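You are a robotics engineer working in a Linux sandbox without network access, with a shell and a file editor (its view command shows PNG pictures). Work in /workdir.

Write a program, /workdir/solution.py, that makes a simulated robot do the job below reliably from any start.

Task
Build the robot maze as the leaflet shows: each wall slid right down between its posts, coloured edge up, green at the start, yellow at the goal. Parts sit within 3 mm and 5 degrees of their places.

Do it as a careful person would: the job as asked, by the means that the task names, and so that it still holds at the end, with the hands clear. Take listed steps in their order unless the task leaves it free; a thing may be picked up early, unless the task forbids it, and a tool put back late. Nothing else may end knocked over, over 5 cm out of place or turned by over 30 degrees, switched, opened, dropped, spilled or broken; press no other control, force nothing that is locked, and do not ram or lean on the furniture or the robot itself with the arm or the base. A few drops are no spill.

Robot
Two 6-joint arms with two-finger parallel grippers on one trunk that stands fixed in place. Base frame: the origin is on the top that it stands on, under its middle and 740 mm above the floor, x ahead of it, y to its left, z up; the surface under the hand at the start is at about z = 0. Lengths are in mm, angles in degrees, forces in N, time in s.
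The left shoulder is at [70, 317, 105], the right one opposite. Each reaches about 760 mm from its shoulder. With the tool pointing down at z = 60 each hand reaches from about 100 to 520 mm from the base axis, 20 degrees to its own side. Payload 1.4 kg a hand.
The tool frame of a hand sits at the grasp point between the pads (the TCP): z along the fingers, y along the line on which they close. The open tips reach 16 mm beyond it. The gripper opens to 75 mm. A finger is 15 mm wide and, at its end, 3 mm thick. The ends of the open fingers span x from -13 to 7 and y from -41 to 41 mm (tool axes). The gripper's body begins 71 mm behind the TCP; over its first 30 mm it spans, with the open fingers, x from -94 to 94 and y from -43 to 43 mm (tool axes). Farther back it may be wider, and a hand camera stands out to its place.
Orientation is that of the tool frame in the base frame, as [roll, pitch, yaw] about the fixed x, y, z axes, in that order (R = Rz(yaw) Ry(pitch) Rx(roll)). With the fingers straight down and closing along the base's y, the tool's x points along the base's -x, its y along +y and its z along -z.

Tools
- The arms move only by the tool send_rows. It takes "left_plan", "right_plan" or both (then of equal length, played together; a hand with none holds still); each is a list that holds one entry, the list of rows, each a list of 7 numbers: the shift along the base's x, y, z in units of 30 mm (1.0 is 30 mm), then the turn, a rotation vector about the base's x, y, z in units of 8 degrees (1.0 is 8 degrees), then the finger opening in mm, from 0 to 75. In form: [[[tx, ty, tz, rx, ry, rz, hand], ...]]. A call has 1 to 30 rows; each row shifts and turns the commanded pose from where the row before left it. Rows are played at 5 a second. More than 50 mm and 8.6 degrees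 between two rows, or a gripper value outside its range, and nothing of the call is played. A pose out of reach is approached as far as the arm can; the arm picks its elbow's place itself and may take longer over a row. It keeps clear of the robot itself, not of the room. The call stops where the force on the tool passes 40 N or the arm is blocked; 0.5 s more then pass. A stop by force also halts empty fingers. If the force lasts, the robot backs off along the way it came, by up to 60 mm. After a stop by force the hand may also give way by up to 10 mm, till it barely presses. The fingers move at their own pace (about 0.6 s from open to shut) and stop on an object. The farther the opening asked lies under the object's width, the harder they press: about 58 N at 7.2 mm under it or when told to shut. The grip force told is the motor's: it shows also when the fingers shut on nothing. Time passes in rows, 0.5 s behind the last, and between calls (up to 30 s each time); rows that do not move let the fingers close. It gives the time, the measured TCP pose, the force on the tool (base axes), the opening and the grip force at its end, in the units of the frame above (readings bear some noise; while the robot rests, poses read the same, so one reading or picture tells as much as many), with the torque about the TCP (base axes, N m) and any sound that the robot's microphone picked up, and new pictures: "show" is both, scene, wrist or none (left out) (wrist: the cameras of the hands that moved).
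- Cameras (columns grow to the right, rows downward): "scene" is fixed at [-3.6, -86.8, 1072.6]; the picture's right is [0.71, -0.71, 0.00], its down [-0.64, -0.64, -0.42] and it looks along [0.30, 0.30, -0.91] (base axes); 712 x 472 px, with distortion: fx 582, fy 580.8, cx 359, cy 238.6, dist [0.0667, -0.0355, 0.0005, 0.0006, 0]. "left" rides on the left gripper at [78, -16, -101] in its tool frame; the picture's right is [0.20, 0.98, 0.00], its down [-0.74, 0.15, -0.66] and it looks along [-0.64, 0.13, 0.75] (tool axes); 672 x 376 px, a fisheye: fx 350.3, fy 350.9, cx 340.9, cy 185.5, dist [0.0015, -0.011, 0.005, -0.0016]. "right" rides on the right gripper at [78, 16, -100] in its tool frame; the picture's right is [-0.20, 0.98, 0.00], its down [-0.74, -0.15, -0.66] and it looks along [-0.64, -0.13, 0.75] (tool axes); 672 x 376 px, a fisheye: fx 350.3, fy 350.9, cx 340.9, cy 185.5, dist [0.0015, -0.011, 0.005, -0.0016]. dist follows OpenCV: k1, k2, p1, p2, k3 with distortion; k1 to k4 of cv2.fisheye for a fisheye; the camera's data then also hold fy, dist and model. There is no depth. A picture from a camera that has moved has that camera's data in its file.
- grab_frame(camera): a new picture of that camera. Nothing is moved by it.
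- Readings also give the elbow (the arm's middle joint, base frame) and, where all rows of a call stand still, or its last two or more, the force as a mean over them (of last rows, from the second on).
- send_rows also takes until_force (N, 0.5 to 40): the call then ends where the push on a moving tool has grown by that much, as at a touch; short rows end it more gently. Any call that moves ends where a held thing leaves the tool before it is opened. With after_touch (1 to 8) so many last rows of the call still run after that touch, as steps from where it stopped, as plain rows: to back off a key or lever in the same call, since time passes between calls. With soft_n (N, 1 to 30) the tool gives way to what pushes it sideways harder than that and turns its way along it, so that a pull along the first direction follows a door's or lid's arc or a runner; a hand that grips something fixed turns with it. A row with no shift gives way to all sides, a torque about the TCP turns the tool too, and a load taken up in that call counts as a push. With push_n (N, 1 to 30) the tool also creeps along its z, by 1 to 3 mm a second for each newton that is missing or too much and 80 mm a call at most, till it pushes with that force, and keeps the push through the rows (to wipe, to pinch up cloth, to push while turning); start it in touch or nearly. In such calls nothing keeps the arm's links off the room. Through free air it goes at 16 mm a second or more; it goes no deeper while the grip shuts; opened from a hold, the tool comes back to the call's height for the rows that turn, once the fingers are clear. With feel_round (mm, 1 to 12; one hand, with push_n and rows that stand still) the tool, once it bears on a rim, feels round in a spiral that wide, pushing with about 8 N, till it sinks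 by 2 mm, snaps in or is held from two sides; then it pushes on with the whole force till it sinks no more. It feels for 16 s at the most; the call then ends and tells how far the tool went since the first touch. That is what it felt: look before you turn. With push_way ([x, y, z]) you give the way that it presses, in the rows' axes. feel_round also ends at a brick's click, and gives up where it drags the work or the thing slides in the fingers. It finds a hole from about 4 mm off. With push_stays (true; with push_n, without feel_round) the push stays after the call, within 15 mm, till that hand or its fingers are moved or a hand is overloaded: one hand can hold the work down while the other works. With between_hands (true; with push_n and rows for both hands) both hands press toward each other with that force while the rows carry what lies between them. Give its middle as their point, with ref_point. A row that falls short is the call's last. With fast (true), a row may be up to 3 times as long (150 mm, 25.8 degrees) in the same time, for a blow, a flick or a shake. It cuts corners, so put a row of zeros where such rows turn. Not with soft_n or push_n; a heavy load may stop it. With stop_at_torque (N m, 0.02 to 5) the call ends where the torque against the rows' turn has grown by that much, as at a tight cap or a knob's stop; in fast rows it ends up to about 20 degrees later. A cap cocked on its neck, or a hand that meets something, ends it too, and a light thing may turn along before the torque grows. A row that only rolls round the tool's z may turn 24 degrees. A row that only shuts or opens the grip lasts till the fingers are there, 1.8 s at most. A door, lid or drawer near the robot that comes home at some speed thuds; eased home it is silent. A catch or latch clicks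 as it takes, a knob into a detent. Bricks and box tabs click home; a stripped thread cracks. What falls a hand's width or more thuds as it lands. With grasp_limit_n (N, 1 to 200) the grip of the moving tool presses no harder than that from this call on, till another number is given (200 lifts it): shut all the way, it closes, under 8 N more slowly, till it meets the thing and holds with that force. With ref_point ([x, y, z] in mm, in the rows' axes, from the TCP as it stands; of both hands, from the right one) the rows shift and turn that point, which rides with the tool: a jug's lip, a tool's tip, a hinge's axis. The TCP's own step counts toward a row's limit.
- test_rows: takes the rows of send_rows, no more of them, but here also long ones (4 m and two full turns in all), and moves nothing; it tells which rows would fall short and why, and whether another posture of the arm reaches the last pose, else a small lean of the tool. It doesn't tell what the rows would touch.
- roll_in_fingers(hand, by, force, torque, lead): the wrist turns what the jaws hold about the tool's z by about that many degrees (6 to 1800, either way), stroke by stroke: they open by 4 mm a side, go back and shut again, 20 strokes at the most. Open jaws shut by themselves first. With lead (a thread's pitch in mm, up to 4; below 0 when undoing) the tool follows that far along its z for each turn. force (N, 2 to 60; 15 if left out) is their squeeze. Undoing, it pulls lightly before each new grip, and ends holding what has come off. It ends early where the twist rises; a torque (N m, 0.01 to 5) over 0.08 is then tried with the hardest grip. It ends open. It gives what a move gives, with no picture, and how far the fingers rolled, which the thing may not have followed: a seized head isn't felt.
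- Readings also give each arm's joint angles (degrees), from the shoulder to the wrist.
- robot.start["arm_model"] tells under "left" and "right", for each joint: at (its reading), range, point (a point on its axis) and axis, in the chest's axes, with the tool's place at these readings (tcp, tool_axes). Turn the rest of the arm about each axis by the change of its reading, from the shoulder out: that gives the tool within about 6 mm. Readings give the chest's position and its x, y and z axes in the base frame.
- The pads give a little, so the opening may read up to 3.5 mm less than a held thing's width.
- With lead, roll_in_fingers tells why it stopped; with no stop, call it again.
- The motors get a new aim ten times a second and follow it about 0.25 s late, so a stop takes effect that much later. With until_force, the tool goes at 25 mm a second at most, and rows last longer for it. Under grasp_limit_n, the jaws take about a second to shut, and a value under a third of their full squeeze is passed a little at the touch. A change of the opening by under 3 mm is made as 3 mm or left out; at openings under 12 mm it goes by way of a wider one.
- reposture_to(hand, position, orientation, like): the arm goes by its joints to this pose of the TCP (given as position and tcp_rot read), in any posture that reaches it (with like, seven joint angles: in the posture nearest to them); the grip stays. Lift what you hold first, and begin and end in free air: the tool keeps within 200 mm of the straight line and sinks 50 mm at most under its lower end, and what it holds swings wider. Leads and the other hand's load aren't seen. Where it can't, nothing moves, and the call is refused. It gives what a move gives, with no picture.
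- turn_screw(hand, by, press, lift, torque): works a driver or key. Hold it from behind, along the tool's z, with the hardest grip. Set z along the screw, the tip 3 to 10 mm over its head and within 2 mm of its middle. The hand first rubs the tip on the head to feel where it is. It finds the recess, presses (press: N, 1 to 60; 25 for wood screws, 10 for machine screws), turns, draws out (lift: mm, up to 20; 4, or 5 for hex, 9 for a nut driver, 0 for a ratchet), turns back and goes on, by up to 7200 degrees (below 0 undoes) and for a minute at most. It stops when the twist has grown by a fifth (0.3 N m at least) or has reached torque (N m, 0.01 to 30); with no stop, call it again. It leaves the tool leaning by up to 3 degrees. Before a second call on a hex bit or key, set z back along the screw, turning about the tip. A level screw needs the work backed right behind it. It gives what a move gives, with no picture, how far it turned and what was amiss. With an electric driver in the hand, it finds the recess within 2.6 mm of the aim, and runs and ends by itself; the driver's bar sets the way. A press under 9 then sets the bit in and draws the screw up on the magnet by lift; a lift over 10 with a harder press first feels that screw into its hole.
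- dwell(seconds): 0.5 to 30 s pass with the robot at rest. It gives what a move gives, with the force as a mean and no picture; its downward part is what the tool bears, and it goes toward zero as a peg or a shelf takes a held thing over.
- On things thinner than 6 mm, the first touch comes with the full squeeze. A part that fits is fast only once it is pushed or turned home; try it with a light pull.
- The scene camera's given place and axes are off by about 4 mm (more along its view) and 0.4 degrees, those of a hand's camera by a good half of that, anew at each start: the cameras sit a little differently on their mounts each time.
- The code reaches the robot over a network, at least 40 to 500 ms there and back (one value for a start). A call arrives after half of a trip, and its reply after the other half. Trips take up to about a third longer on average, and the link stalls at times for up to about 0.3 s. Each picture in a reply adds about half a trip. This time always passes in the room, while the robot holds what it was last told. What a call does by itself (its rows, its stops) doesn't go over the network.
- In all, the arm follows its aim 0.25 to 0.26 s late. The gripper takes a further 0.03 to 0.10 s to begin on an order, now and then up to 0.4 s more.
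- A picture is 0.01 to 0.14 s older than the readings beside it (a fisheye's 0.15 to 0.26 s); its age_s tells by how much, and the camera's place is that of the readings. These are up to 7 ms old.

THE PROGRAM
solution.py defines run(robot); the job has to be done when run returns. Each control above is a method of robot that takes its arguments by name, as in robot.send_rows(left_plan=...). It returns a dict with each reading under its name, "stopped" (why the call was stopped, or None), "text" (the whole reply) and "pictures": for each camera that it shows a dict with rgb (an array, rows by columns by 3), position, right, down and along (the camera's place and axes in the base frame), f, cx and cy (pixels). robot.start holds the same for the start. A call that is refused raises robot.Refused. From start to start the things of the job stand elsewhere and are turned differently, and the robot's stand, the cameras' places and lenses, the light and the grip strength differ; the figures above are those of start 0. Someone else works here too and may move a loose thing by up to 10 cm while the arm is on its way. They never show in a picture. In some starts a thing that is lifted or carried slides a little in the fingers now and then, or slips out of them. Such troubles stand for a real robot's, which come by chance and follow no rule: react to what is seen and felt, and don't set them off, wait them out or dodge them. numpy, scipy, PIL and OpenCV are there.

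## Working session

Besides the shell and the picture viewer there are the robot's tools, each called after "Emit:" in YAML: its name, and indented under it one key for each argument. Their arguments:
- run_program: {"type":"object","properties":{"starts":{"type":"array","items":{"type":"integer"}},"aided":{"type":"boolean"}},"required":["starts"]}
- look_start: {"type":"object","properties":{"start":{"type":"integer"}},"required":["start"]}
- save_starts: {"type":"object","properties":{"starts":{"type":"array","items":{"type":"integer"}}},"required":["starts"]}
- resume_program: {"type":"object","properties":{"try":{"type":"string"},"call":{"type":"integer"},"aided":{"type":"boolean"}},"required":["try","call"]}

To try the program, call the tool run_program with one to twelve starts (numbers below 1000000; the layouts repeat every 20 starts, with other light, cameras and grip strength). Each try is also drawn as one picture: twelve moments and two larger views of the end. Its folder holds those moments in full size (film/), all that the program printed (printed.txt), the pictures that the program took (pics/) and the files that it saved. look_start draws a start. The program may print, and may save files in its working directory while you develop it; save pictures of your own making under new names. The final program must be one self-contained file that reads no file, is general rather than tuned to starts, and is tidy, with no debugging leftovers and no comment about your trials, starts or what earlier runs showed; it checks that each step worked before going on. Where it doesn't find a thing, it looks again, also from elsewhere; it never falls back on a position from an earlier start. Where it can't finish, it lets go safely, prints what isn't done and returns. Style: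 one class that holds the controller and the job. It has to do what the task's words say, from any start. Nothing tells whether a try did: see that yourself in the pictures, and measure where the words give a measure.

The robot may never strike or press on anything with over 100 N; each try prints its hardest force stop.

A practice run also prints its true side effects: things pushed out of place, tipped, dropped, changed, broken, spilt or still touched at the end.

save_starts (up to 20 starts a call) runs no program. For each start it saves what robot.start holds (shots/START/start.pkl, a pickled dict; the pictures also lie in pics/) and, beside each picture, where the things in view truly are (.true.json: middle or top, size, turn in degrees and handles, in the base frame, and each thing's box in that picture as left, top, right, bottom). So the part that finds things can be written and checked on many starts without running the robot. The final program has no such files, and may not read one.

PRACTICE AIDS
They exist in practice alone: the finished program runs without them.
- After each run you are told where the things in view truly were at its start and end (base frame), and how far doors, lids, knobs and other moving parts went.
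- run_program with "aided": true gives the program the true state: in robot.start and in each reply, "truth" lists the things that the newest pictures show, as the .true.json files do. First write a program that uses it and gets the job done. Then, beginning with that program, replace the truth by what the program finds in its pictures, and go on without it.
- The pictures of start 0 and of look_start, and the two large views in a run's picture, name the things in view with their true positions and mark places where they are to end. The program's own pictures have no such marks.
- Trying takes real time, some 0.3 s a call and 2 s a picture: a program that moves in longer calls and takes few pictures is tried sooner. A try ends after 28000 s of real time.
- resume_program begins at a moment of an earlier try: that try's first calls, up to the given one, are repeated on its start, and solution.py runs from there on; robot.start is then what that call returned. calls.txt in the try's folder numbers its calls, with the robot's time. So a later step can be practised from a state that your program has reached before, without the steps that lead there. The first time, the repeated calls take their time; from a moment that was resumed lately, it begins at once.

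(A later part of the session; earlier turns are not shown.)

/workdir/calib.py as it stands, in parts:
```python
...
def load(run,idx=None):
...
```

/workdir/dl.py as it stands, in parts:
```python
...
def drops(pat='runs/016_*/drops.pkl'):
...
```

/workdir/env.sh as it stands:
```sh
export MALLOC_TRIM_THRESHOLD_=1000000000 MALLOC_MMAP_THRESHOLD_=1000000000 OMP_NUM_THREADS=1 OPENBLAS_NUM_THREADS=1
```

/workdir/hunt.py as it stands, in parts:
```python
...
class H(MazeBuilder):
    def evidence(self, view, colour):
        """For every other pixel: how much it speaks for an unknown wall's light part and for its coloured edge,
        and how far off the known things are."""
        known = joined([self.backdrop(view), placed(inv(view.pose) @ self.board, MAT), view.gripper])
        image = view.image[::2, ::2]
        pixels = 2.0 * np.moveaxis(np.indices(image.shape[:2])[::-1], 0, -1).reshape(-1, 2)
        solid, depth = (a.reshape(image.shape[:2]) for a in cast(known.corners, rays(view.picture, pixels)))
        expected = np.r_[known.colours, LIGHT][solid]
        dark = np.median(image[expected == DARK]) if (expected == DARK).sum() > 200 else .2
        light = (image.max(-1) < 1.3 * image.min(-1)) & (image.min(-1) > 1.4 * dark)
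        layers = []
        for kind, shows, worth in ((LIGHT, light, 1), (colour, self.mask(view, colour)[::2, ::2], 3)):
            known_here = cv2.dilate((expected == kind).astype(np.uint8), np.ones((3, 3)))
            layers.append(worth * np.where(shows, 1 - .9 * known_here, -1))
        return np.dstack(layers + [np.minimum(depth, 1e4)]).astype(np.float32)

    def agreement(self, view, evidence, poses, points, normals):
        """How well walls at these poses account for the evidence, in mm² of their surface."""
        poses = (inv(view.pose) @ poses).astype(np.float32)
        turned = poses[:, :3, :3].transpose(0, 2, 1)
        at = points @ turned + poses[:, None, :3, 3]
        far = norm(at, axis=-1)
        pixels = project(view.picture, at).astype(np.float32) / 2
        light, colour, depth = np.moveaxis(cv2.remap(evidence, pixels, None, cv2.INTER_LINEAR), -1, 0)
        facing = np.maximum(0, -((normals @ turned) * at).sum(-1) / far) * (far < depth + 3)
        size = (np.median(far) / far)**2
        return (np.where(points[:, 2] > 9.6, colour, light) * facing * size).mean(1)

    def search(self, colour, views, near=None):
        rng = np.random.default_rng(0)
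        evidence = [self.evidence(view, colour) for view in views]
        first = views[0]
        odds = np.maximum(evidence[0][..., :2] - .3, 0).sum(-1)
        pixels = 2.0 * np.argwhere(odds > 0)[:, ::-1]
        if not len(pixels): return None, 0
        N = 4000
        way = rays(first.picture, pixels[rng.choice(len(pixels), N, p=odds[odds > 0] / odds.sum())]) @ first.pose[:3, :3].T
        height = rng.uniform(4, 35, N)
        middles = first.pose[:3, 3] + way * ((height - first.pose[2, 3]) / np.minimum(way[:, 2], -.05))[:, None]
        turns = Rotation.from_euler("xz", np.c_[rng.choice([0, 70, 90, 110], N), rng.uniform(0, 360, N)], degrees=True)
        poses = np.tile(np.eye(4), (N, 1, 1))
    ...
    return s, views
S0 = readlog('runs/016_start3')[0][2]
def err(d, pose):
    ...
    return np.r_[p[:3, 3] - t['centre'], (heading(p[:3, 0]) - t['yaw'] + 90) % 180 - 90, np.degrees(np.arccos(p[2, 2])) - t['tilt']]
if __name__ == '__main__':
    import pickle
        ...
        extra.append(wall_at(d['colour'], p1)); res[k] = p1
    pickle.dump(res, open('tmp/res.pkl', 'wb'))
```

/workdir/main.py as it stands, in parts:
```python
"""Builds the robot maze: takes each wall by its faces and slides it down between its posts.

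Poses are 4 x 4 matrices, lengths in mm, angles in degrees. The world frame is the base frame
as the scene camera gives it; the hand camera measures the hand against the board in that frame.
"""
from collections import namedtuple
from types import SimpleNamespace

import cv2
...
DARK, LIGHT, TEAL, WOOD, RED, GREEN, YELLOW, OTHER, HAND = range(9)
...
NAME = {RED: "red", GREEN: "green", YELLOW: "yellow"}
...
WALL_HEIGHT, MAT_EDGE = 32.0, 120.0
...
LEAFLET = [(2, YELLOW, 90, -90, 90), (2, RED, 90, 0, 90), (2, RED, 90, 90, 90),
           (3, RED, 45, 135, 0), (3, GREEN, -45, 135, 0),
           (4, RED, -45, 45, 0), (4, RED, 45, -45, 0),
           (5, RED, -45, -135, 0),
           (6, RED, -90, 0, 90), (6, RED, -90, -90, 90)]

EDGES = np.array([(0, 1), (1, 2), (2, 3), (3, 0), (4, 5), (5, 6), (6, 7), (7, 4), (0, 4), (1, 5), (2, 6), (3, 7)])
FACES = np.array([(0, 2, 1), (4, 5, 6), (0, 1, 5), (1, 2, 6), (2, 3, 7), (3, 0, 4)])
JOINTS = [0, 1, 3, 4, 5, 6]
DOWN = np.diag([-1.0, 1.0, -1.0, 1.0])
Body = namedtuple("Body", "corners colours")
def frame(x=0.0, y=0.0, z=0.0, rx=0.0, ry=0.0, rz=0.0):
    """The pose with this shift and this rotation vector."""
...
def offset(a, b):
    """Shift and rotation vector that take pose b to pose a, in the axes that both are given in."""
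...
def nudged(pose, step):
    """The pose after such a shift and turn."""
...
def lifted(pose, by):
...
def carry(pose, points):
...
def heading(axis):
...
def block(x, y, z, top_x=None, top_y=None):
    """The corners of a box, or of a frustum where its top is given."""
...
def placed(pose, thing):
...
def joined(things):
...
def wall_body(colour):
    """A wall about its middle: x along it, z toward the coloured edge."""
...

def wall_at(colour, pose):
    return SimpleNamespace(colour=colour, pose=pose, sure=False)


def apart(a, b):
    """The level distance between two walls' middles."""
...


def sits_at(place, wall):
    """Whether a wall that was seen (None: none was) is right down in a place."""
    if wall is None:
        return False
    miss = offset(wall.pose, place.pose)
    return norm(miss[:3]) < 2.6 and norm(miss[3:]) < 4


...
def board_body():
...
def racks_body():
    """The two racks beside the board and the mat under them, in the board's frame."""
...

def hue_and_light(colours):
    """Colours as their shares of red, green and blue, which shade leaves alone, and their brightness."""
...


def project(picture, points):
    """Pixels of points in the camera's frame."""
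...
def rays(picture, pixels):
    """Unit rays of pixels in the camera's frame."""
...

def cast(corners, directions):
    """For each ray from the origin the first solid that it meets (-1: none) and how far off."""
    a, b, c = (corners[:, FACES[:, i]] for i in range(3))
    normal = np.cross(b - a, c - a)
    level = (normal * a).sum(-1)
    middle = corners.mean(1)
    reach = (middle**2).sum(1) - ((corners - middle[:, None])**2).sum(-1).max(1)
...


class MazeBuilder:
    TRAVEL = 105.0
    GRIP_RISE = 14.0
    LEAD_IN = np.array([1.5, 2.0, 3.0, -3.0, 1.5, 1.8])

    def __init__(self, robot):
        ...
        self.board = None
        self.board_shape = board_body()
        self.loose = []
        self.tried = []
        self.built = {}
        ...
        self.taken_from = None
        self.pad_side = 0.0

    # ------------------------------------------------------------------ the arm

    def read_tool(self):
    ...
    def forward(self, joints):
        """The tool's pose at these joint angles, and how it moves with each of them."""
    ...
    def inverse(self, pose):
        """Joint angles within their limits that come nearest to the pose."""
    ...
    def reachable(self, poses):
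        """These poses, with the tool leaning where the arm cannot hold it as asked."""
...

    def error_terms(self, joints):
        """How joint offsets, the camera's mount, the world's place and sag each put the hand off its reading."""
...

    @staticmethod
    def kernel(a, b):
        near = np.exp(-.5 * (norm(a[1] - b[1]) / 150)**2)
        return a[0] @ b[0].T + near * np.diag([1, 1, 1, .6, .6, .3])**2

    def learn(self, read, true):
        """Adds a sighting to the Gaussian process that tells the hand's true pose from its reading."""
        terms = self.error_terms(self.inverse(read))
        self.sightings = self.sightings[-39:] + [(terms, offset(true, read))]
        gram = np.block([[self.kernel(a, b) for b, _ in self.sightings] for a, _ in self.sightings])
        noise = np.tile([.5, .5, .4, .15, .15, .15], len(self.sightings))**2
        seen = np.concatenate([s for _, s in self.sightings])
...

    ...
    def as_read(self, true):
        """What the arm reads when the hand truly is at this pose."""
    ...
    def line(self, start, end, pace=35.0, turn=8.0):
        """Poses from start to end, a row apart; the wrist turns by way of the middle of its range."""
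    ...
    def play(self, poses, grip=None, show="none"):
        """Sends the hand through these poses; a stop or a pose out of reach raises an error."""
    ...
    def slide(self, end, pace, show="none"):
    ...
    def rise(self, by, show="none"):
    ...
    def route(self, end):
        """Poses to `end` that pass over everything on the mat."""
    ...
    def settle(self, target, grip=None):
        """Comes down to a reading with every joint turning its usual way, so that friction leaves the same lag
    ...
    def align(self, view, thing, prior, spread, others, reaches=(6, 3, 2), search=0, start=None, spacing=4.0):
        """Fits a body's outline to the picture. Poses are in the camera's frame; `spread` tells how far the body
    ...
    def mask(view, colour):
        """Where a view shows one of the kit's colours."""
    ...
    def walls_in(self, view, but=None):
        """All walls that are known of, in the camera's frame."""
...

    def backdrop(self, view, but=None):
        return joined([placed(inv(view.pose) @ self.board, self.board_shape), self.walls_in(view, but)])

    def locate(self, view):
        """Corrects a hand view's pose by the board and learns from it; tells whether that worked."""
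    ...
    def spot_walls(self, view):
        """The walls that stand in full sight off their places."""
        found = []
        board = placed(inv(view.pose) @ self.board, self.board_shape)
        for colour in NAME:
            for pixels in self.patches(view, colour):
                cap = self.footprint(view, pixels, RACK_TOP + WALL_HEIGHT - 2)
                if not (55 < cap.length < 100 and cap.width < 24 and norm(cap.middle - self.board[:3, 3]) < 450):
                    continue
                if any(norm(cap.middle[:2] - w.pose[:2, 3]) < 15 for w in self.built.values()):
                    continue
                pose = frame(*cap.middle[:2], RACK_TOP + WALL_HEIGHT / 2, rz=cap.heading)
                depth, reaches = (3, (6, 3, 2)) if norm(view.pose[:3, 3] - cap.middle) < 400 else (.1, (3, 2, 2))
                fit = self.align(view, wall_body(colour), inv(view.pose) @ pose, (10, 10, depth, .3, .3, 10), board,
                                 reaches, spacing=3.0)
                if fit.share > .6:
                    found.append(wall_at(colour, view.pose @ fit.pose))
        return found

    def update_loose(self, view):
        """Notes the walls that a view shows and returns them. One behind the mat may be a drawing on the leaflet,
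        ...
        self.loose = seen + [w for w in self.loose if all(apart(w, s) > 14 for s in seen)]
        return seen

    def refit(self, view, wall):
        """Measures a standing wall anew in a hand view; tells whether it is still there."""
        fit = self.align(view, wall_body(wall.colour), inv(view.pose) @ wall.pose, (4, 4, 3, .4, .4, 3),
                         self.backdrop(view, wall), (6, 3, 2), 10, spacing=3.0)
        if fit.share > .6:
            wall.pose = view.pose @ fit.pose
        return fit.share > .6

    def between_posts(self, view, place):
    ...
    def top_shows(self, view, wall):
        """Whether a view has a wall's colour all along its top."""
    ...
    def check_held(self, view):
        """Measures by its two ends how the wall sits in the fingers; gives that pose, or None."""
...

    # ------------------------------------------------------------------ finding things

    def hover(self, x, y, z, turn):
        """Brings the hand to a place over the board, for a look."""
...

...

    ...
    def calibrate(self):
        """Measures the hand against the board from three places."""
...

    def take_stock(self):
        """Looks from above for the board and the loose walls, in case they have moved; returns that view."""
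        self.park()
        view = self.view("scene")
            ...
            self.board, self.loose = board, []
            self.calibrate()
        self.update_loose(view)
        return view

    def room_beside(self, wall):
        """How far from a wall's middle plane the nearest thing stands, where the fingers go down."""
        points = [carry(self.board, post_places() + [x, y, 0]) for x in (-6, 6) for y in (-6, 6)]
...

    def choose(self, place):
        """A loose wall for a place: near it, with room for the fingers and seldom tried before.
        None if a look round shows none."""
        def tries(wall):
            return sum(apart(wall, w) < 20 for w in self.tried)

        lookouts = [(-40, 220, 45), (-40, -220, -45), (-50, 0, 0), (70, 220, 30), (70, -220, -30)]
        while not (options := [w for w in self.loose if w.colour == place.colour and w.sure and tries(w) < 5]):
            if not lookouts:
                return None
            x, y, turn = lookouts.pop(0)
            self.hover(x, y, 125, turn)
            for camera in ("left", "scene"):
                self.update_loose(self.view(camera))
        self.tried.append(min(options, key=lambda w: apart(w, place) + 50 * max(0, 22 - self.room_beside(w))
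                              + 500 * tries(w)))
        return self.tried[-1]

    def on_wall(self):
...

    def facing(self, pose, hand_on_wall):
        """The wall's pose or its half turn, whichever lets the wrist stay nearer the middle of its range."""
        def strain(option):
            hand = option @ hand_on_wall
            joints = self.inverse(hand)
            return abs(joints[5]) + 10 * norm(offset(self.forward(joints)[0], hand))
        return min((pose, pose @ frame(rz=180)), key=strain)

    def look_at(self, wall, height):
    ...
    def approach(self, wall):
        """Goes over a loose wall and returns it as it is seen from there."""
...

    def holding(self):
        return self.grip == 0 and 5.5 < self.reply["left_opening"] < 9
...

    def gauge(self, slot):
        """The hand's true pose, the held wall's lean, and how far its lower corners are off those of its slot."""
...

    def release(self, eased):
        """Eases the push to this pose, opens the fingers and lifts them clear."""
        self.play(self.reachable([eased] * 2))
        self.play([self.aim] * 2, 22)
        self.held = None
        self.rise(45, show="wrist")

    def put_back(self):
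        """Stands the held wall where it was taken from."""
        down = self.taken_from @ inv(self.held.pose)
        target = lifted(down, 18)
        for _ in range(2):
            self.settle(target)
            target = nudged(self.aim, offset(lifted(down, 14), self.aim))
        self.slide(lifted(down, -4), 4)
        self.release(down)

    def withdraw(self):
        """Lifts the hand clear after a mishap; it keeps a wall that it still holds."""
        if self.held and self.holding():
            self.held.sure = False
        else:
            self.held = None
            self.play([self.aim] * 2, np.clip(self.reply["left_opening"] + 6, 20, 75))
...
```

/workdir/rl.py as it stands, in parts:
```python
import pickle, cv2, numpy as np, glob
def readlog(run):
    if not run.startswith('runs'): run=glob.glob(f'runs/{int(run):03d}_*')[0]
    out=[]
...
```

```bash
cd /workdir && cp main.py main_v5b.py && python - <<'E'
s=open('main.py').read()
def rep(a,b,n=1):
    global s
    assert s.count(a)==n,(s.count(a),a)
    s=s.replace(a,b)

rep('''"""Builds the robot maze: takes each wall by its faces and slides it down between its posts.
''','''"""Builds the robot maze: takes each wall by its faces and slides it down between its posts.
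A wall that has fallen over is searched for and stood up again first.
''')
rep('''           (6, RED, -90, 0, 90), (6, RED, -90, -90, 90)]
''','''           (6, RED, -90, 0, 90), (6, RED, -90, -90, 90)]
# Places on the board that the leaflet leaves free, with room for a wall along y and the fingers beside it.
FREE_SPOTS = [(-45, -45), (45, 45)]
''')
rep('''def apart(a, b):''','''def lying(wall):
    return wall.pose[2, 2] < .7


def apart(a, b):''')
rep('''def hue_and_light(colours):''','''def finger_points(opening):
    """Points all over the fingers but for their very tips, in the tool frame."""
    return np.array([(x, side * (opening / 2 + depth * (3 + .27 * up)), 16 - up)
                     for up in (4, 7, 11, 16, 24, 32, 44) for side in (-1, 1) for depth in (0, .5, 1)
                     for x in np.linspace(-11 - .6 * up, 8 + .13 * up, 9)])


def hue_and_light(colours):''')
rep('''def cast(corners, directions):
    """For each ray from the origin the first solid that it meets (-1: none) and how far off."""
    a, b, c = (corners[:, FACES[:, i]] for i in range(3))
    normal = np.cross(b - a, c - a)
    level = (normal * a).sum(-1)
''','''def planes(corners):
    """The outward normals of the solids' faces, and how far along them the faces lie from the origin."""
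    a, b, c = (corners[:, FACES[:, i]] for i in range(3))
    normal = np.cross(b - a, c - a)
    normal /= norm(normal, axis=-1, keepdims=True)
    return normal, (normal * a).sum(-1)


def clearance(thing, points):
    """About how near to a body these points come (below 0: into it)."""
    normal, level = planes(thing.corners)
    return (normal @ points.T - level[..., None]).max(1).min()


def cast(corners, directions):
    """For each ray from the origin the first solid that it meets (-1: none) and how far off."""
    normal, level = planes(corners)
''')
rep('''        self.board_shape = board_body()
''','''        self.board_shape = board_body()
        self.racks_shape = racks_body()
''')
rep('''    def backdrop(self, view, but=None):
        return joined([placed(inv(view.pose) @ self.board, self.board_shape), self.walls_in(view, but)])
''','''    def backdrop(self, view, but=None, racks=False):
        kit = joined([self.board_shape, self.racks_shape]) if racks else self.board_shape
        return joined([placed(inv(view.pose) @ self.board, kit), self.walls_in(view, but)])
''')
rep('''        board = placed(inv(view.pose) @ self.board, self.board_shape)
        for colour in NAME:
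''','''        board = placed(inv(view.pose) @ self.board, self.board_shape)
        eye = view.pose[:3, 3]
        others = [carry(w.pose, np.array([0, 0, 14])) - eye for w in [*self.built.values(), *filter(lying, self.loose)]]
        for colour in NAME:
''')
rep('''                if any(norm(cap.middle[:2] - w.pose[:2, 3]) < 15 for w in self.built.values()):
                    continue
''','''                sight = cap.middle - eye
                if any(norm(np.cross(top, sight)) < 13 * norm(sight) for top in others):
                    continue
''')
rep('''if norm(view.pose[:3, 3] - cap.middle) < 400 else''','''if norm(sight) < 400 else''')
rep('''                if fit.share > .6:
                    found.append(wall_at(colour, view.pose @ fit.pose))
''','''                if fit.share > .6 and (view.pose @ fit.pose)[2, 3] > 10:
                    found.append(wall_at(colour, view.pose @ fit.pose))
''')
rep('''        """Measures a standing wall anew in a hand view; tells whether it is still there."""
        fit = self.align(view, wall_body(wall.colour), inv(view.pose) @ wall.pose, (4, 4, 3, .4, .4, 3),
                         self.backdrop(view, wall), (6, 3, 2), 10, spacing=3.0)
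        if fit.share > .6:
            wall.pose = view.pose @ fit.pose
        return fit.share > .6
''','''        """Measures a loose wall anew in a hand view; tells whether it is still there."""
        spread = (4, 2, 4, 3, 4, 3) if lying(wall) else (4, 4, 3, .4, .4, 3)
        fit = self.align(view, wall_body(wall.colour), inv(view.pose) @ wall.pose, spread,
                         self.backdrop(view, wall, racks=lying(wall)), (6, 3, 2), 10, spacing=3.0)
        there = fit.share > .6 and (view.pose @ fit.pose)[2, 3] > wall.pose[2, 3] - 12
        if there:
            wall.pose = view.pose @ fit.pose
        return there
''')
rep('''    # ------------------------------------------------------------------ finding things
''','''    def evidence(self, view, colour):
        """For every other pixel: how much it speaks for the light part and for the coloured edge of a wall that is
        not known of, and how far off the known things are."""
        known = joined([self.backdrop(view, racks=True), view.gripper])
        image = view.image[::2, ::2]
        pixels = 2.0 * np.indices(image.shape[:2])[::-1].reshape(2, -1).T
        solid, depth = (a.reshape(image.shape[:2]) for a in cast(known.corners, rays(view.picture, pixels)))
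        expected = np.r_[known.colours, LIGHT][solid]
        dark = np.median(image[expected == DARK]) if (expected == DARK).sum() > 200 else .2
        light = (image.max(-1) < 1.3 * image.min(-1)) & (image.min(-1) > 1.4 * dark)
        layers = []
        for kind, shows, worth in ((LIGHT, light, 1), (colour, self.mask(view, colour)[::2, ::2], 3)):
            explained = cv2.dilate((expected == kind).astype(np.uint8), np.ones((3, 3)))
            layers.append(worth * np.where(shows, 1 - .9 * explained, -1))
        return np.dstack(layers + [np.minimum(depth, 1e4)]).astype(np.float32)

    @staticmethod
    def agreement(view, evidence, poses, points, normals):
        """How much of a view's evidence walls at these poses account for, judged at these points of their surface."""
        poses = (inv(view.pose) @ poses).astype(np.float32)
        turns = poses[:, :3, :3].transpose(0, 2, 1)
        at = points.astype(np.float32) @ turns + poses[:, None, :3, 3]
        far = norm(at, axis=-1)
        pixels = project(view.picture, at).astype(np.float32) / 2
        light, colour, depth = np.moveaxis(cv2.remap(evidence, pixels, None, cv2.INTER_LINEAR), -1, 0)
        facing = np.maximum(0, -((normals.astype(np.float32) @ turns) * at).sum(-1) / far) * (far < depth + 3)
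        return (np.where(points[:, 2] > 9.6, colour, light) * facing * (np.median(far) / far)**2).mean(1)

    def guesses(self, view, evidence, count=4000):
        """Poses of standing and lying walls, strewn over what is unexplained in a view."""
        odds = np.maximum(evidence[..., :2] - .3, 0).sum(-1).ravel().astype(float) + 1e-9
        rows, columns = np.unravel_index(self.random.choice(len(odds), count, p=odds / odds.sum()), evidence.shape[:2])
        poses = np.tile(np.eye(4), (count, 1, 1))
        poses[:, :3, 3] = self.at_height(view, 2.0 * np.c_[columns, rows], self.random.uniform(4, 35, count))
        turns = np.c_[self.random.choice([0, 70, 90, 110], count), self.random.uniform(0, 360, count)]
        poses[:, :3, :3] = Rotation.from_euler("xz", turns, degrees=True).as_matrix()
        return poses

    def search(self, colour, views, near=None):
        """The pose of an unknown wall on or beside the mat that best explains the views, or None. The best guesses
        that differ from one another are scattered anew, more narrowly each time."""
        evidence = [self.evidence(view, colour) for view in views]
        poses = self.guesses(views[0], evidence[0])
        half = np.array([38.3, 4, 16])
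        corners = wall_body(colour).corners.reshape(-1, 3)
        for stage, spread in enumerate(np.geomspace(7, .7, 26)):
            faces = self.random.choice(3, 400 if stage else 150, p=(1 / half) / (1 / half).sum())
            normals = np.eye(3)[faces] * self.random.choice([-1, 1], (len(faces), 1))
            points = half * np.where(normals, normals, self.random.uniform(-1, 1, normals.shape))
            score = np.mean([self.agreement(v, e, poses, points, normals) for v, e in zip(views, evidence)], axis=0)
            lowest = (poses[:, 2, :3] @ corners.T + poses[:, 2, 3:]).min(1)
            score -= .03 * np.abs(lowest - np.clip(lowest, 0, 20 if near is None else 46))
            score -= (np.abs((inv(self.board) @ poses)[:, :2, 3] - [-55, 0]) > [205, 380]).any(1)
            if near is not None:
                score -= norm(poses[:, :3, 3] - near[:3, 3], axis=1) > 45
            best, rest = [], np.argsort(-score)
            while len(best) < max(1, 24 - 2 * stage) and len(rest):
                alike = np.abs((poses[rest, :3] - poses[rest[0], :3]) * [30, 10, 20, 1]).max((1, 2)) < 2.5 * spread
                best.append(poses[rest[alike][:1 + stage]].mean(0))
                best[-1][:3, :3] = Rotation.from_matrix(best[-1][:3, :3]).as_matrix()
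                rest = rest[~alike]
            noise = self.random.normal(0, spread, (600, 6)) * self.random.uniform(.2, 1, (600, 1)) * [1, 1, 1, 4, 2, 2]
            poses = np.array([best[i % len(best)] @ frame(*step) for i, step in enumerate(noise)])
        return best[0] if score.max() > .08 else None

    # ------------------------------------------------------------------ finding things
''')
rep('''    @staticmethod
    def footprint(view, pixels, height):
        """Middle, heading, length and width of a patch, taken to lie level at this height."""
        way = rays(view.picture, pixels) @ view.pose[:3, :3].T
        points = (view.pose[:3, 3] + way * ((height - view.pose[2, 3]) / np.minimum(way[:, 2], -.05))[:, None])[:, :2]
        (x, y), (length, width), angle = cv2.minAreaRect(points.astype(np.float32))
''','''    @staticmethod
    def at_height(view, pixels, height):
        """Where the rays of these pixels come down to a height."""
        way = rays(view.picture, pixels) @ view.pose[:3, :3].T
        return view.pose[:3, 3] + way * ((height - view.pose[2, 3]) / np.minimum(way[:, 2], -.05))[:, None]

    def footprint(self, view, pixels, height):
        """Middle, heading, length and width of a patch, taken to lie level at this height."""
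        points = self.at_height(view, pixels, height)[:, :2]
        (x, y), (length, width), angle = cv2.minAreaRect(points.astype(np.float32))
''')
rep('''        self.pad_side = 0.0

''','''        self.pad_side = 0.0
        self.random = np.random.default_rng(0)

''')
rep('''    def take_stock(self):
        """Looks from above for the board and the loose walls, in case they have moved; returns that view."""
''','''    def hunt(self, colour, view):
        """A wall that a view shows and that is not known of, however it lies, measured from two sides; or None."""
        pose, views = self.search(colour, [view]), []
        if pose is None:
            return None
        for turn in (-35, 35):
            hand = frame(*pose[:2, 3], 120, rz=heading(pose[:3, 3] - self.pivots[1]) + turn) @ frame(x=-45) @ DOWN
            self.settle(self.as_read(hand), None if self.held else 60)
            views.append(self.view("left"))
            self.locate(views[-1])
        pose = self.search(colour, views, pose)
        if pose is None:
            return None
        fits = [self.align(v, wall_body(colour), inv(v.pose) @ pose, (3, 3, 3, 8, 5, 5), self.backdrop(v, racks=True),
                           (8, 5, 3, 2), spacing=3.0) for v in views]
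        fit, view = max(zip(fits, views), key=lambda pair: pair[0].count * pair[0].share)
        pose = view.pose @ fit.pose
        if pose[2, 2] > .98:
            pose = frame(*pose[:3, 3], rz=heading(pose[:3, 0]))
        return wall_at(colour, pose, sure=True) if fit.share > .75 and fit.count > 30 else None

    def lacks(self, colour):
        """Whether the kit has more walls of a colour than are known of."""
        known = [*self.built.values(), *(w for w in self.loose if w.sure), *filter(None, [self.held])]
        return sum(w.colour == colour for w in known) < sum(row[1] == colour for row in LEAFLET)

    def survey(self, view):
        """Notes the loose walls in a view. Missing ones are hunted first, as a fallen wall may pass for a standing one."""
        for colour in NAME:
            while self.lacks(colour) and (wall := self.hunt(colour, view)):
                self.loose.append(wall)
        self.update_loose(view)

    def take_stock(self):
        """Looks from above for the board and the loose walls, in case they have moved; returns that view."""
''')
rep('''            self.calibrate()
        self.update_loose(view)
        return view
''','''            self.calibrate()
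            self.update_loose(view)
        self.loose = [w for w in self.loose if not lying(w) and self.top_shows(view, w)]
        self.survey(view)
        return view
''')
rep('''def wall_at(colour, pose):
    return SimpleNamespace(colour=colour, pose=pose, sure=False)''','''def wall_at(colour, pose, sure=False):
    return SimpleNamespace(colour=colour, pose=pose, sure=sure)''')
rep('''    def choose(self, place):
        """A loose wall for a place: near it, with room for the fingers and seldom tried before.
        None if a look round shows none."""
        def tries(wall):
            return sum(apart(wall, w) < 20 for w in self.tried)

        lookouts = [(-40, 220, 45), (-40, -220, -45), (-50, 0, 0), (70, 220, 30), (70, -220, -30)]
        while not (options := [w for w in self.loose if w.colour == place.colour and w.sure and tries(w) < 5]):
            if not lookouts:
                return None
            x, y, turn = lookouts.pop(0)
            self.hover(x, y, 125, turn)
            for camera in ("left", "scene"):
                self.update_loose(self.view(camera))
        self.tried.append(min(options, key=lambda w: apart(w, place) + 50 * max(0, 22 - self.room_beside(w))
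                              + 500 * tries(w)))
        return self.tried[-1]
''','''    def edge_grip(self, wall):
        """The hand's pose in the frame of a lying wall that takes it by its long edges, as near its middle as there
        is room for the fingers and for the gripper's body before the leaflet; or None."""
        others = joined([placed(self.board, self.board_shape), placed(self.board, self.racks_shape),
                         *(placed(w.pose, wall_body(w.colour)) for w in [*self.loose, *self.built.values()] if w is not wall)])
        fingers, housing = finger_points(self.EDGE_OPENING), block((-94, 94), (-43, 43), (-101, -71))
        best, least = None, np.inf
        for along in range(-32, 33, 4):
            for turn in (0, 180):
                grip = frame(x=along, rx=-90 * np.sign(wall.pose[2, 1])) @ frame(z=10, rz=turn) @ DOWN
                hand = wall.pose @ grip
                room = clearance(others, carry(hand @ frame(z=-2), fingers))
                if room < -1 or hand[2, 2] > -.85 or carry(inv(self.board) @ hand, housing)[:, 0].max() > MAT_EDGE + 80:
                    continue
                cost = abs(along) + 12 * max(0, 3 - room) + self.strain(hand) / 10
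                if cost < least:
                    best, least = grip, cost
        return best

    def choose(self, place):
        """A loose wall for a place: one that is astray or else near, with room for the fingers and seldom tried
        before. None if a look round shows none."""
        def tries(wall):
            return sum(apart(wall, w) < 20 for w in self.tried)

        def usable(wall):
            return (wall.colour == place.colour and wall.sure and tries(wall) < 5
                    and not (lying(wall) and self.edge_grip(wall) is None))

        def cost(wall):
            astray = lying(wall) or abs((inv(self.board) @ wall.pose)[1, 3]) < 160
            cramped = 0 if lying(wall) else max(0, 22 - self.room_beside(wall))
            return apart(wall, place) - 700 * astray + 50 * cramped + 500 * tries(wall)

        lookouts = [(-40, 220, 45), (-40, -220, -45), (-50, 0, 0), (70, 220, 30), (70, -220, -30)]
        while not (options := list(filter(usable, self.loose))):
            if not lookouts:
                return None
            x, y, turn = lookouts.pop(0)
            self.hover(x, y, 125, turn)
            for view in (self.view("left"), self.view("scene")):
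                self.survey(view)
        self.tried.append(min(options, key=cost))
        return self.tried[-1]
''')
rep('''    def facing(self, pose, hand_on_wall):
        """The wall's pose or its half turn, whichever lets the wrist stay nearer the middle of its range."""
        def strain(option):
            hand = option @ hand_on_wall
            joints = self.inverse(hand)
            return abs(joints[5]) + 10 * norm(offset(self.forward(joints)[0], hand))
        return min((pose, pose @ frame(rz=180)), key=strain)
''','''    def facing(self, pose, hand_on_wall):
        """The wall's pose or its half turn, whichever suits the arm better."""
        return min((pose, pose @ frame(rz=180)), key=lambda option: self.strain(option @ hand_on_wall))
''')
rep('''    def error_terms(self, joints):''','''    def strain(self, pose):
        """How far a pose takes the wrist from the middle of its range, or the arm beyond its reach."""
        joints = self.inverse(pose)
        return abs(joints[5]) + 10 * norm(offset(self.forward(joints)[0], pose))

    def error_terms(self, joints):''')
rep('''                return seen
        raise RuntimeError("the wall is no longer where it was")
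''','''                return seen
        if not self.refit(view, wall):
            raise RuntimeError("the wall is no longer where it was")
        return wall
''')
rep('''    GRIP_RISE = 14.0
''','''    GRIP_RISE = 14.0
    EDGE_OPENING = 40.0
''')
a=s.index("    def holding(self):"); b=s.index("    def gauge(self, slot):")
s=s[:a]+'''    def holding(self, width=7.5):
        return self.grip == 0 and abs(self.reply["left_opening"] - width) < 2

    def grasp(self, wall, on_wall, opening, width, height):
        """Steers the open fingers over a wall at this height, lowers them round it and shuts them."""
        self.loose = [w for w in self.loose if w is not wall]
        error = offset(wall.pose @ on_wall @ frame(z=-height), self.hand())
        for _ in range(5):
            self.settle(nudged(self.aim, error), opening)
            if not self.refit(self.view("left"), wall):
                raise RuntimeError("the wall is no longer where it was")
            error = offset(wall.pose @ on_wall @ frame(z=-height), self.hand())
            along, across, _ = np.abs(error[:3] @ (wall.pose @ on_wall)[:3, :3])
            if along < 2.5 and across < (opening - width) / 9 and norm(error[3:]) < 1.5:
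                break
        down = self.as_read(wall.pose @ on_wall)
        self.slide(down @ frame(z=-6), 6)
        for _ in range(3):
            short = self.read_tool()[2, 3] - down[2, 3]
            if not 2 < short < 13:
                break
            self.rise(-short)
        if self.read_tool()[2, 3] - down[2, 3] > 5:
            raise RuntimeError("the fingers did not get down beside the wall")
        self.play([self.aim] * 4, 0)
        if not self.holding(width):
            raise RuntimeError("the fingers did not close on the wall")
        self.tried = [w for w in self.tried if apart(w, wall) > 20]

    def pick(self, wall):
        """Takes the standing wall under the hand by the middle of its faces and lifts it."""
        on_wall = self.on_wall()
        wall.pose = self.facing(wall.pose, on_wall)
        self.grasp(wall, on_wall, np.clip(2 * (self.room_beside(wall) - 11), 16, 26), 7.5, 26)
        x, _, z = (inv(self.hand()) @ wall.pose)[:3, 3]
        self.held = wall_at(wall.colour, frame(x, self.pad_side, z) @ DOWN)
        self.taken_from = self.read_tool() @ self.held.pose
        self.rise(45, show="wrist")
        if not self.holding():
            raise RuntimeError("the wall has left the fingers")
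        self.check_held(self.view("left"))

    def topple(self, side):
        """Points the fingers upward, clear of the leaflet, with the coloured edge (on this side of the tool) on top,
        and eases the grip: the wall tips over onto the lower finger, coloured edge toward the palm."""
        outward = frame(*self.pivots[1][:2], rz=-55)
        start = outward @ frame(300, 0, 130, rz=-90 * side) @ DOWN
        arc = self.reachable(self.line(start, outward @ frame(480, 0, 325, ry=-118) @ frame(rz=-90 * side) @ DOWN))
        self.play(self.route(start) + arc + arc[-1:] * 2)
        for _ in range(3):
            self.play([self.aim] * 4, WALL_HEIGHT + 5)
            self.play([self.aim] * 4, 0)
            if self.reply["left_opening"] < 9:
                break
        self.play(arc[::-1] + [start])
        if not 1.2 < self.reply["left_opening"] < 9:
            raise RuntimeError("the wall did not tip over in the fingers")

    def stand_up(self, wall):
        """Stands a lying wall on a free spot of the board and returns it. If it cannot be taken squarely by its
        middle where it lies, it is first laid flat there."""
        spots = [wall_at(wall.colour, self.board @ frame(x, y, WALL_HEIGHT / 2, rz=90), sure=True) for x, y in FREE_SPOTS]
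        spot = max(spots, key=lambda s: min([apart(s, w) for w in self.loose if w is not wall] + [100]))
        for _ in range(3):
            grip = self.edge_grip(wall)
            if grip is None:
                break
            self.settle(self.as_read(wall.pose @ grip @ frame(z=-55)), self.EDGE_OPENING)
            self.locate(self.view("left"))
            self.grasp(wall, grip, self.EDGE_OPENING, WALL_HEIGHT - 1, 38)
            square = abs(grip[0, 3]) < 1 and abs(wall.pose[2, 1]) > .995
            self.slide(self.aim @ frame(z=-50), 9)
            if not self.holding(WALL_HEIGHT - 1):
                raise RuntimeError("the wall has left the fingers")
            if square:
                self.topple(np.sign(inv(grip)[1, 2]))
                self.set_down(self.as_read(self.facing(spot.pose, DOWN) @ DOWN))
                self.loose.append(spot)
                return spot
            in_hand = frame(x=inv(grip)[0, 3]) @ DOWN
            hand = self.facing(spot.pose, inv(in_hand)) @ inv(in_hand)
            self.set_down(self.as_read(hand))
            wall.pose = hand @ frame(z=2) @ inv(grip)
            self.loose.append(wall)
        raise RuntimeError("the fallen wall could not be stood up")

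'''+s[b:]
a=s.index("    def release(self, eased):"); b=s.index("    def withdraw(self):")
s=s[:a]+'''    def release(self, eased):
        """Eases the push to this pose, opens the fingers, at first by a little, and lifts them clear."""
        width = self.reply["left_opening"]
        self.play(self.reachable([eased] * 2))
        if width < 5:
            self.play([self.aim] * 4, 12)
        self.play([self.aim] * 2, max(22, width + 10))
        self.held = None
        self.rise(45, show="wrist")

    def set_down(self, down):
        """Lowers the hand to this reading, at which the wall meets the ground, and lets go."""
        target = lifted(down, 24)
        for _ in range(2):
            self.settle(target)
            target = nudged(self.aim, offset(lifted(down, 18), self.aim))
        self.slide(lifted(down, -4), 4)
        self.release(down)

    def put_back(self):
        self.set_down(self.taken_from @ inv(self.held.pose))

'''+s[b:]
rep('''                if wall is None:
                    print(f"Wall {index + 1}: no standing {NAME[place.colour]} wall was found.")
                    return
                wall = self.approach(wall)
''','''                if wall is None:
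                    print(f"Wall {index + 1}: no {NAME[place.colour]} wall was found that can be taken.")
                    return
                wall = self.approach(self.stand_up(wall) if lying(wall) else wall)
''')
open('main.py','w').write(s)
E
python -c "import main"
```

```text
(no output)
```

```bash
cd /workdir && source env.sh && python - <<'E'
s=open('main.py').read()
def rep(a,b,n=1):
    global s
    assert s.count(a)==n,(s.count(a),a)
    s=s.replace(a,b)
rep('''        self.play(arc[::-1] + [start])
        if not 1.2 < self.reply["left_opening"] < 9:
            raise RuntimeError("the wall did not tip over in the fingers")
''','''        self.play(arc[::-1] + [start])
''')
a=s.index("            square = abs(grip[0, 3]) < 1"); b=s.index('        raise RuntimeError("the fallen wall could not be stood up")')
s=s[:a]+'''            self.slide(self.aim @ frame(z=-50), 9)
            if abs(grip[0, 3]) < 1 and abs(wall.pose[2, 1]) > .995 and self.holding(WALL_HEIGHT - 1):
                with suppress(*self.mishaps):
                    self.topple(np.sign(inv(grip)[1, 2]))
            if self.reply["left_opening"] < 1.2:
                raise RuntimeError("the wall has left the fingers")
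            upright = self.reply["left_opening"] < 9
            on_spot = DOWN @ frame(x=-inv(grip)[0, 3])
            hand = self.facing(spot.pose, on_spot) @ on_spot
            self.set_down(self.as_read(hand))
            wall = spot if upright else wall_at(wall.colour, hand @ frame(z=2) @ inv(grip), sure=True)
            self.loose.append(wall)
            if upright:
                return wall
'''+s[b:]
rep("from collections import namedtuple\n","from collections import namedtuple\nfrom contextlib import suppress\n")
rep('''                wall = self.approach(self.stand_up(wall) if lying(wall) else wall)
''','''                if lying(wall):
                    wall = self.stand_up(wall)
                if self.blocked(place, wall):
                    print(f"Wall {index + 1}: another wall is in the way.")
                    return
                wall = self.approach(wall)
''')
rep('''    def edge_grip(self, wall):''','''    def blocked(self, place, but):
        """Whether a loose wall is in a place."""
        points = carry(place.pose, np.array([(x, 0, z) for x in range(-36, 37, 4) for z in (-12, -6, 0)]))
        return any(clearance(placed(w.pose, wall_body(w.colour)), points) < 2 for w in self.loose if w is not but)

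    def edge_grip(self, wall):''')
open('main.py','w').write(s)
E
python tmp/cmd.py runs/014_start45 73 77 | cut -c1-260
cat > t_hunt.py <<'E'
from main import *
from dl import drops
from rl import readlog, decode
import types, time, sys, pickle
np.set_printoptions(suppress=True,precision=1,linewidth=200)
S0 = readlog('runs/016_start3')[0][2]
def builder(d, extra):
    s = MazeBuilder(types.SimpleNamespace(start=decode(S0), Refused=Exception))
    s.board = d['board']; s.loose = [wall_at(*w) for w in d['loose']]; s.built = dict(enumerate(wall_at(*w) for w in d['built']))
    s.loose = [w for w in s.loose if all(apart(w, e) > 30 for e in extra)] + extra
    views = []
    for v in d['views']:
        v = SimpleNamespace(**v); v.image = v.image.astype(np.float32); v.layers = hue_and_light(v.image); v.gripper = Body(*v.grip); views.append(v)
    return s, views
def err(d, pose):
    t = d['truth']; bx = 280 if 'start3' in d['run'] else 330
    p = frame(bx, 280, 12) @ inv(d['board']) @ pose
    return np.r_[p[:3, 3] - t['centre'], (heading(p[:3, 0]) - t['yaw'] + 90) % 180 - 90, np.degrees(np.arccos(np.clip(p[2, 2],-1,1))) - t['tilt']]
if __name__=='__main__':
  D=drops(); run=None; R=pickle.load(open('tmp/res.pkl','rb'))
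  for k,d in enumerate(D):
    if d['run']!=run: extra=[]; run=d['run']
    if k==6 or k%2!=int(sys.argv[1]): 
        if k in R: extra.append(wall_at(d['colour'],R[k]))
        continue
    s,views=builder(d,extra); q=list(views[1:]); t=time.time()
    s.settle=lambda *a:None; s.locate=lambda v:True; s.view=lambda c:q.pop(0)
    ref=wall_at(0,R[k])
    st=[int(any(apart(w,ref)<25 and w.colour==d['colour'] for w in s.spot_walls(v))) for v in views]
    w=s.hunt(d['colour'],views[0])
    if w is None: print(k,d['truth']['tilt'],'None',st,len(q))
    else:
        g=s.edge_grip(w) if lying(w) else None
        s.loose.append(w)
        st2=[int(any(apart(x,ref)<25 and x.colour==d['colour'] for x in s.spot_walls(v))) for v in views]
        print(k,d['truth']['tilt'],err(d,w.pose),'lying' if lying(w) else 'stands',st,st2,None if g is None else (round(g[0,3]),round(s.strain(w.pose@g))),round(time.time()-t,1),flush=True)
    extra.append(wall_at(d['colour'],R[k]))
E
(python t_hunt.py 0 > tmp/h0.txt &  python t_hunt.py 1 > tmp/h1.txt; wait); cat tmp/h0.txt tmp/h1.txt | sort -n
```

```text
73 send_rows 5 [-0.  0. 45. -0. -0. -0.] [327.2, 47.6, 67.2] [-179.0, -0.5, 89.3] [47.9, 30.1, 0.0, 79.7, 71.3, 89.6, -42.8] [0.0, -0.1, -2.2] 7.2
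74 send_rows 23 [-38.8 369.8   5.8  -1.    1.9  89.6] [285.9, 415.7, 99.4] [-179.4, 1.3, 176.8] [-23.4, 4.0, 0.0, 106.1, 69.1, 88.9, -26.6] [1.0, -0.1, 1.1] 0.0
75 send_rows 2 [ 0.  0.  0. -0. -0. -0.] [285.9, 415.5, 99.4] [-179.4, 1.3, 176.8] [-23.4, 3.9, 0.0, 106.1, 69.1, 88.9, -26.6] [1.2, 0.4, 0.8] 19.9
76 send_rows 1 [-0.  -0.   5.6  0.  -0.  -0. ] [283.6, 414.6, 101.2] [-179.1, 0.7, 176.8] [-23.4, 3.9, 0.0, 105.8, 70.0, 88.9, -26.6] [-1.1, -0.1, -3.3] 19.9
0 90 [-1.3 -0.3  2.5 -0.1 -0.6] lying [0, 0, 0] [0, 0, 0] (16, 62) 7.2
1 90 [-0.9 -0.8  7.3  0.6 30.1] lying [0, 0, 0] [0, 0, 0] None 6.8
2 0 [0.5 0.6 0.9 0.7 0. ] stands [1, 1, 1] [1, 1, 1] None 6.5
3 90 [-0.2  1.6  2.4 -1.5 15.6] lying [0, 0, 0] [0, 0, 0] (0, 78) 6.3
4 109 [-0.8 -0.4  1.6 -0.2 -0.9] lying [1, 0, 0] [0, 0, 0] None 6.2
5 73 [-1.1  0.3  1.2 -0.  -0.8] lying [1, 0, 0] [0, 0, 0] (0, 109) 6.1
7 0 [-0.2  0.4  1.  -0.4  0. ] stands [0, 0, 0] [0, 0, 0] None 5.7
8 0 [-0.1 -0.4  0.7  0.2  0. ] stands [1, 1, 1] [1, 1, 1] None 5.7
9 99 None [1, 0, 0] 0
10 111 [ 17.6   8.9   5.   -0.3 -35. ] lying [1, 1, 1] [0, 0, 0] (-32, 50) 5.6
11 84 [-0.3  0.1  0.8 -0.2 -0.5] lying [1, 0, 1] [0, 0, 0] (16, 3) 5.7
12 109 [-0.6  0.1  1.8  0.6  0.7] lying [1, 0, 0] [0, 0, 0] (-16, 110) 5.5
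13 108 [-0.2 -0.1  2.1 -0.1 -0.1] lying [1, 0, 0] [0, 0, 0] (32, 106) 5.6
14 73 [-0.8 -1.1  0.6 -0.  -5.3] lying [1, 1, 0] [0, 0, 0] (32, 23) 5.4
15 84 [-1.5  0.   0.7 -0.3  3.4] lying [1, 0, 0] [0, 0, 0] (0, 43) 5.5
16 0 [-1.   0.4  1.8  0.4  0. ] stands [1, 1, 1] [1, 1, 1] None 5.9
17 90 [-0.3  0.2  0.8  0.9  0.4] lying [1, 1, 0] [0, 0, 0] (0, 42) 6.2
18 0 [-0.2  1.1  2.3  1.   0. ] stands [1, 1, 1] [1, 1, 1] None 5.9
19 0 [ 0.  -0.3 -1.3 -0.1  0. ] stands [1, 1, 1] [1, 1, 1] None 5.8
20 80 [ 0.7 -0.5 -3.   0.2 -2.6] lying [0, 0, 1] [0, 0, 0] None 5.8
21 0 [ 0.1 -0.3  2.  -0.1  0. ] stands [1, 1, 1] [1, 1, 1] None 6.1
22 0 [ 2.1 -3.3 -0.8 -0.9  0. ] stands [1, 1, 1] [1, 1, 1] None 6.0
23 90 [ 0.3  0.4  0.4  1.2 -1.6] lying [0, 0, 0] [0, 0, 0] (-4, 120) 6.0
24 71 [-0.2 -0.7 -0.3 -0.2 -1.1] lying [1, 1, 0] [0, 0, 0] (-32, 141) 5.9
25 90 [ 0.  -0.1  0.8  0.1  0.1] lying [1, 1, 0] [0, 0, 0] (0, 192) 6.0
26 0 [-0.7  1.   2.1 -0.2  0. ] stands [1, 1, 1] [1, 1, 1] None 6.0
27 110 [-0.7 -0.8  2.6 -0.3  2.1] lying [0, 0, 0] [0, 0, 0] None 6.1
28 71 [ 0.4  1.8 -1.8  0.3 -1.8] lying [1, 0, 1] [0, 0, 0] None 5.9
29 90 [ 0.8 -0.2 -0.8 -0.  -1.7] lying [1, 0, 1] [0, 0, 0] (-4, 3) 5.9
30 107 [-0.4 -0.2 -0.1 -0.   1.2] lying [1, 0, 0] [0, 0, 0] (0, 14) 5.9
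31 70 [-0.5  1.4  2.2  0.4 -1.5] lying [0, 1, 1] [0, 0, 0] (24, 105) 5.8
32 0 [-0.6 -0.4  1.   0.2  0. ] stands [1, 1, 1] [1, 1, 1] None 5.9
33 0 [-0.4 -0.5  0.2  0.1  0. ] stands [1, 1, 1] [1, 1, 1] None 6.0
34 109 [-0.3  0.7  1.4  0.1 -1.1] lying [1, 0, 0] [0, 0, 0] (28, 113) 6.1
35 90 [-2.2 -0.3  3.8 -0.6 -3.3] lying [0, 1, 1] [0, 0, 0] (0, 62) 5.5
```

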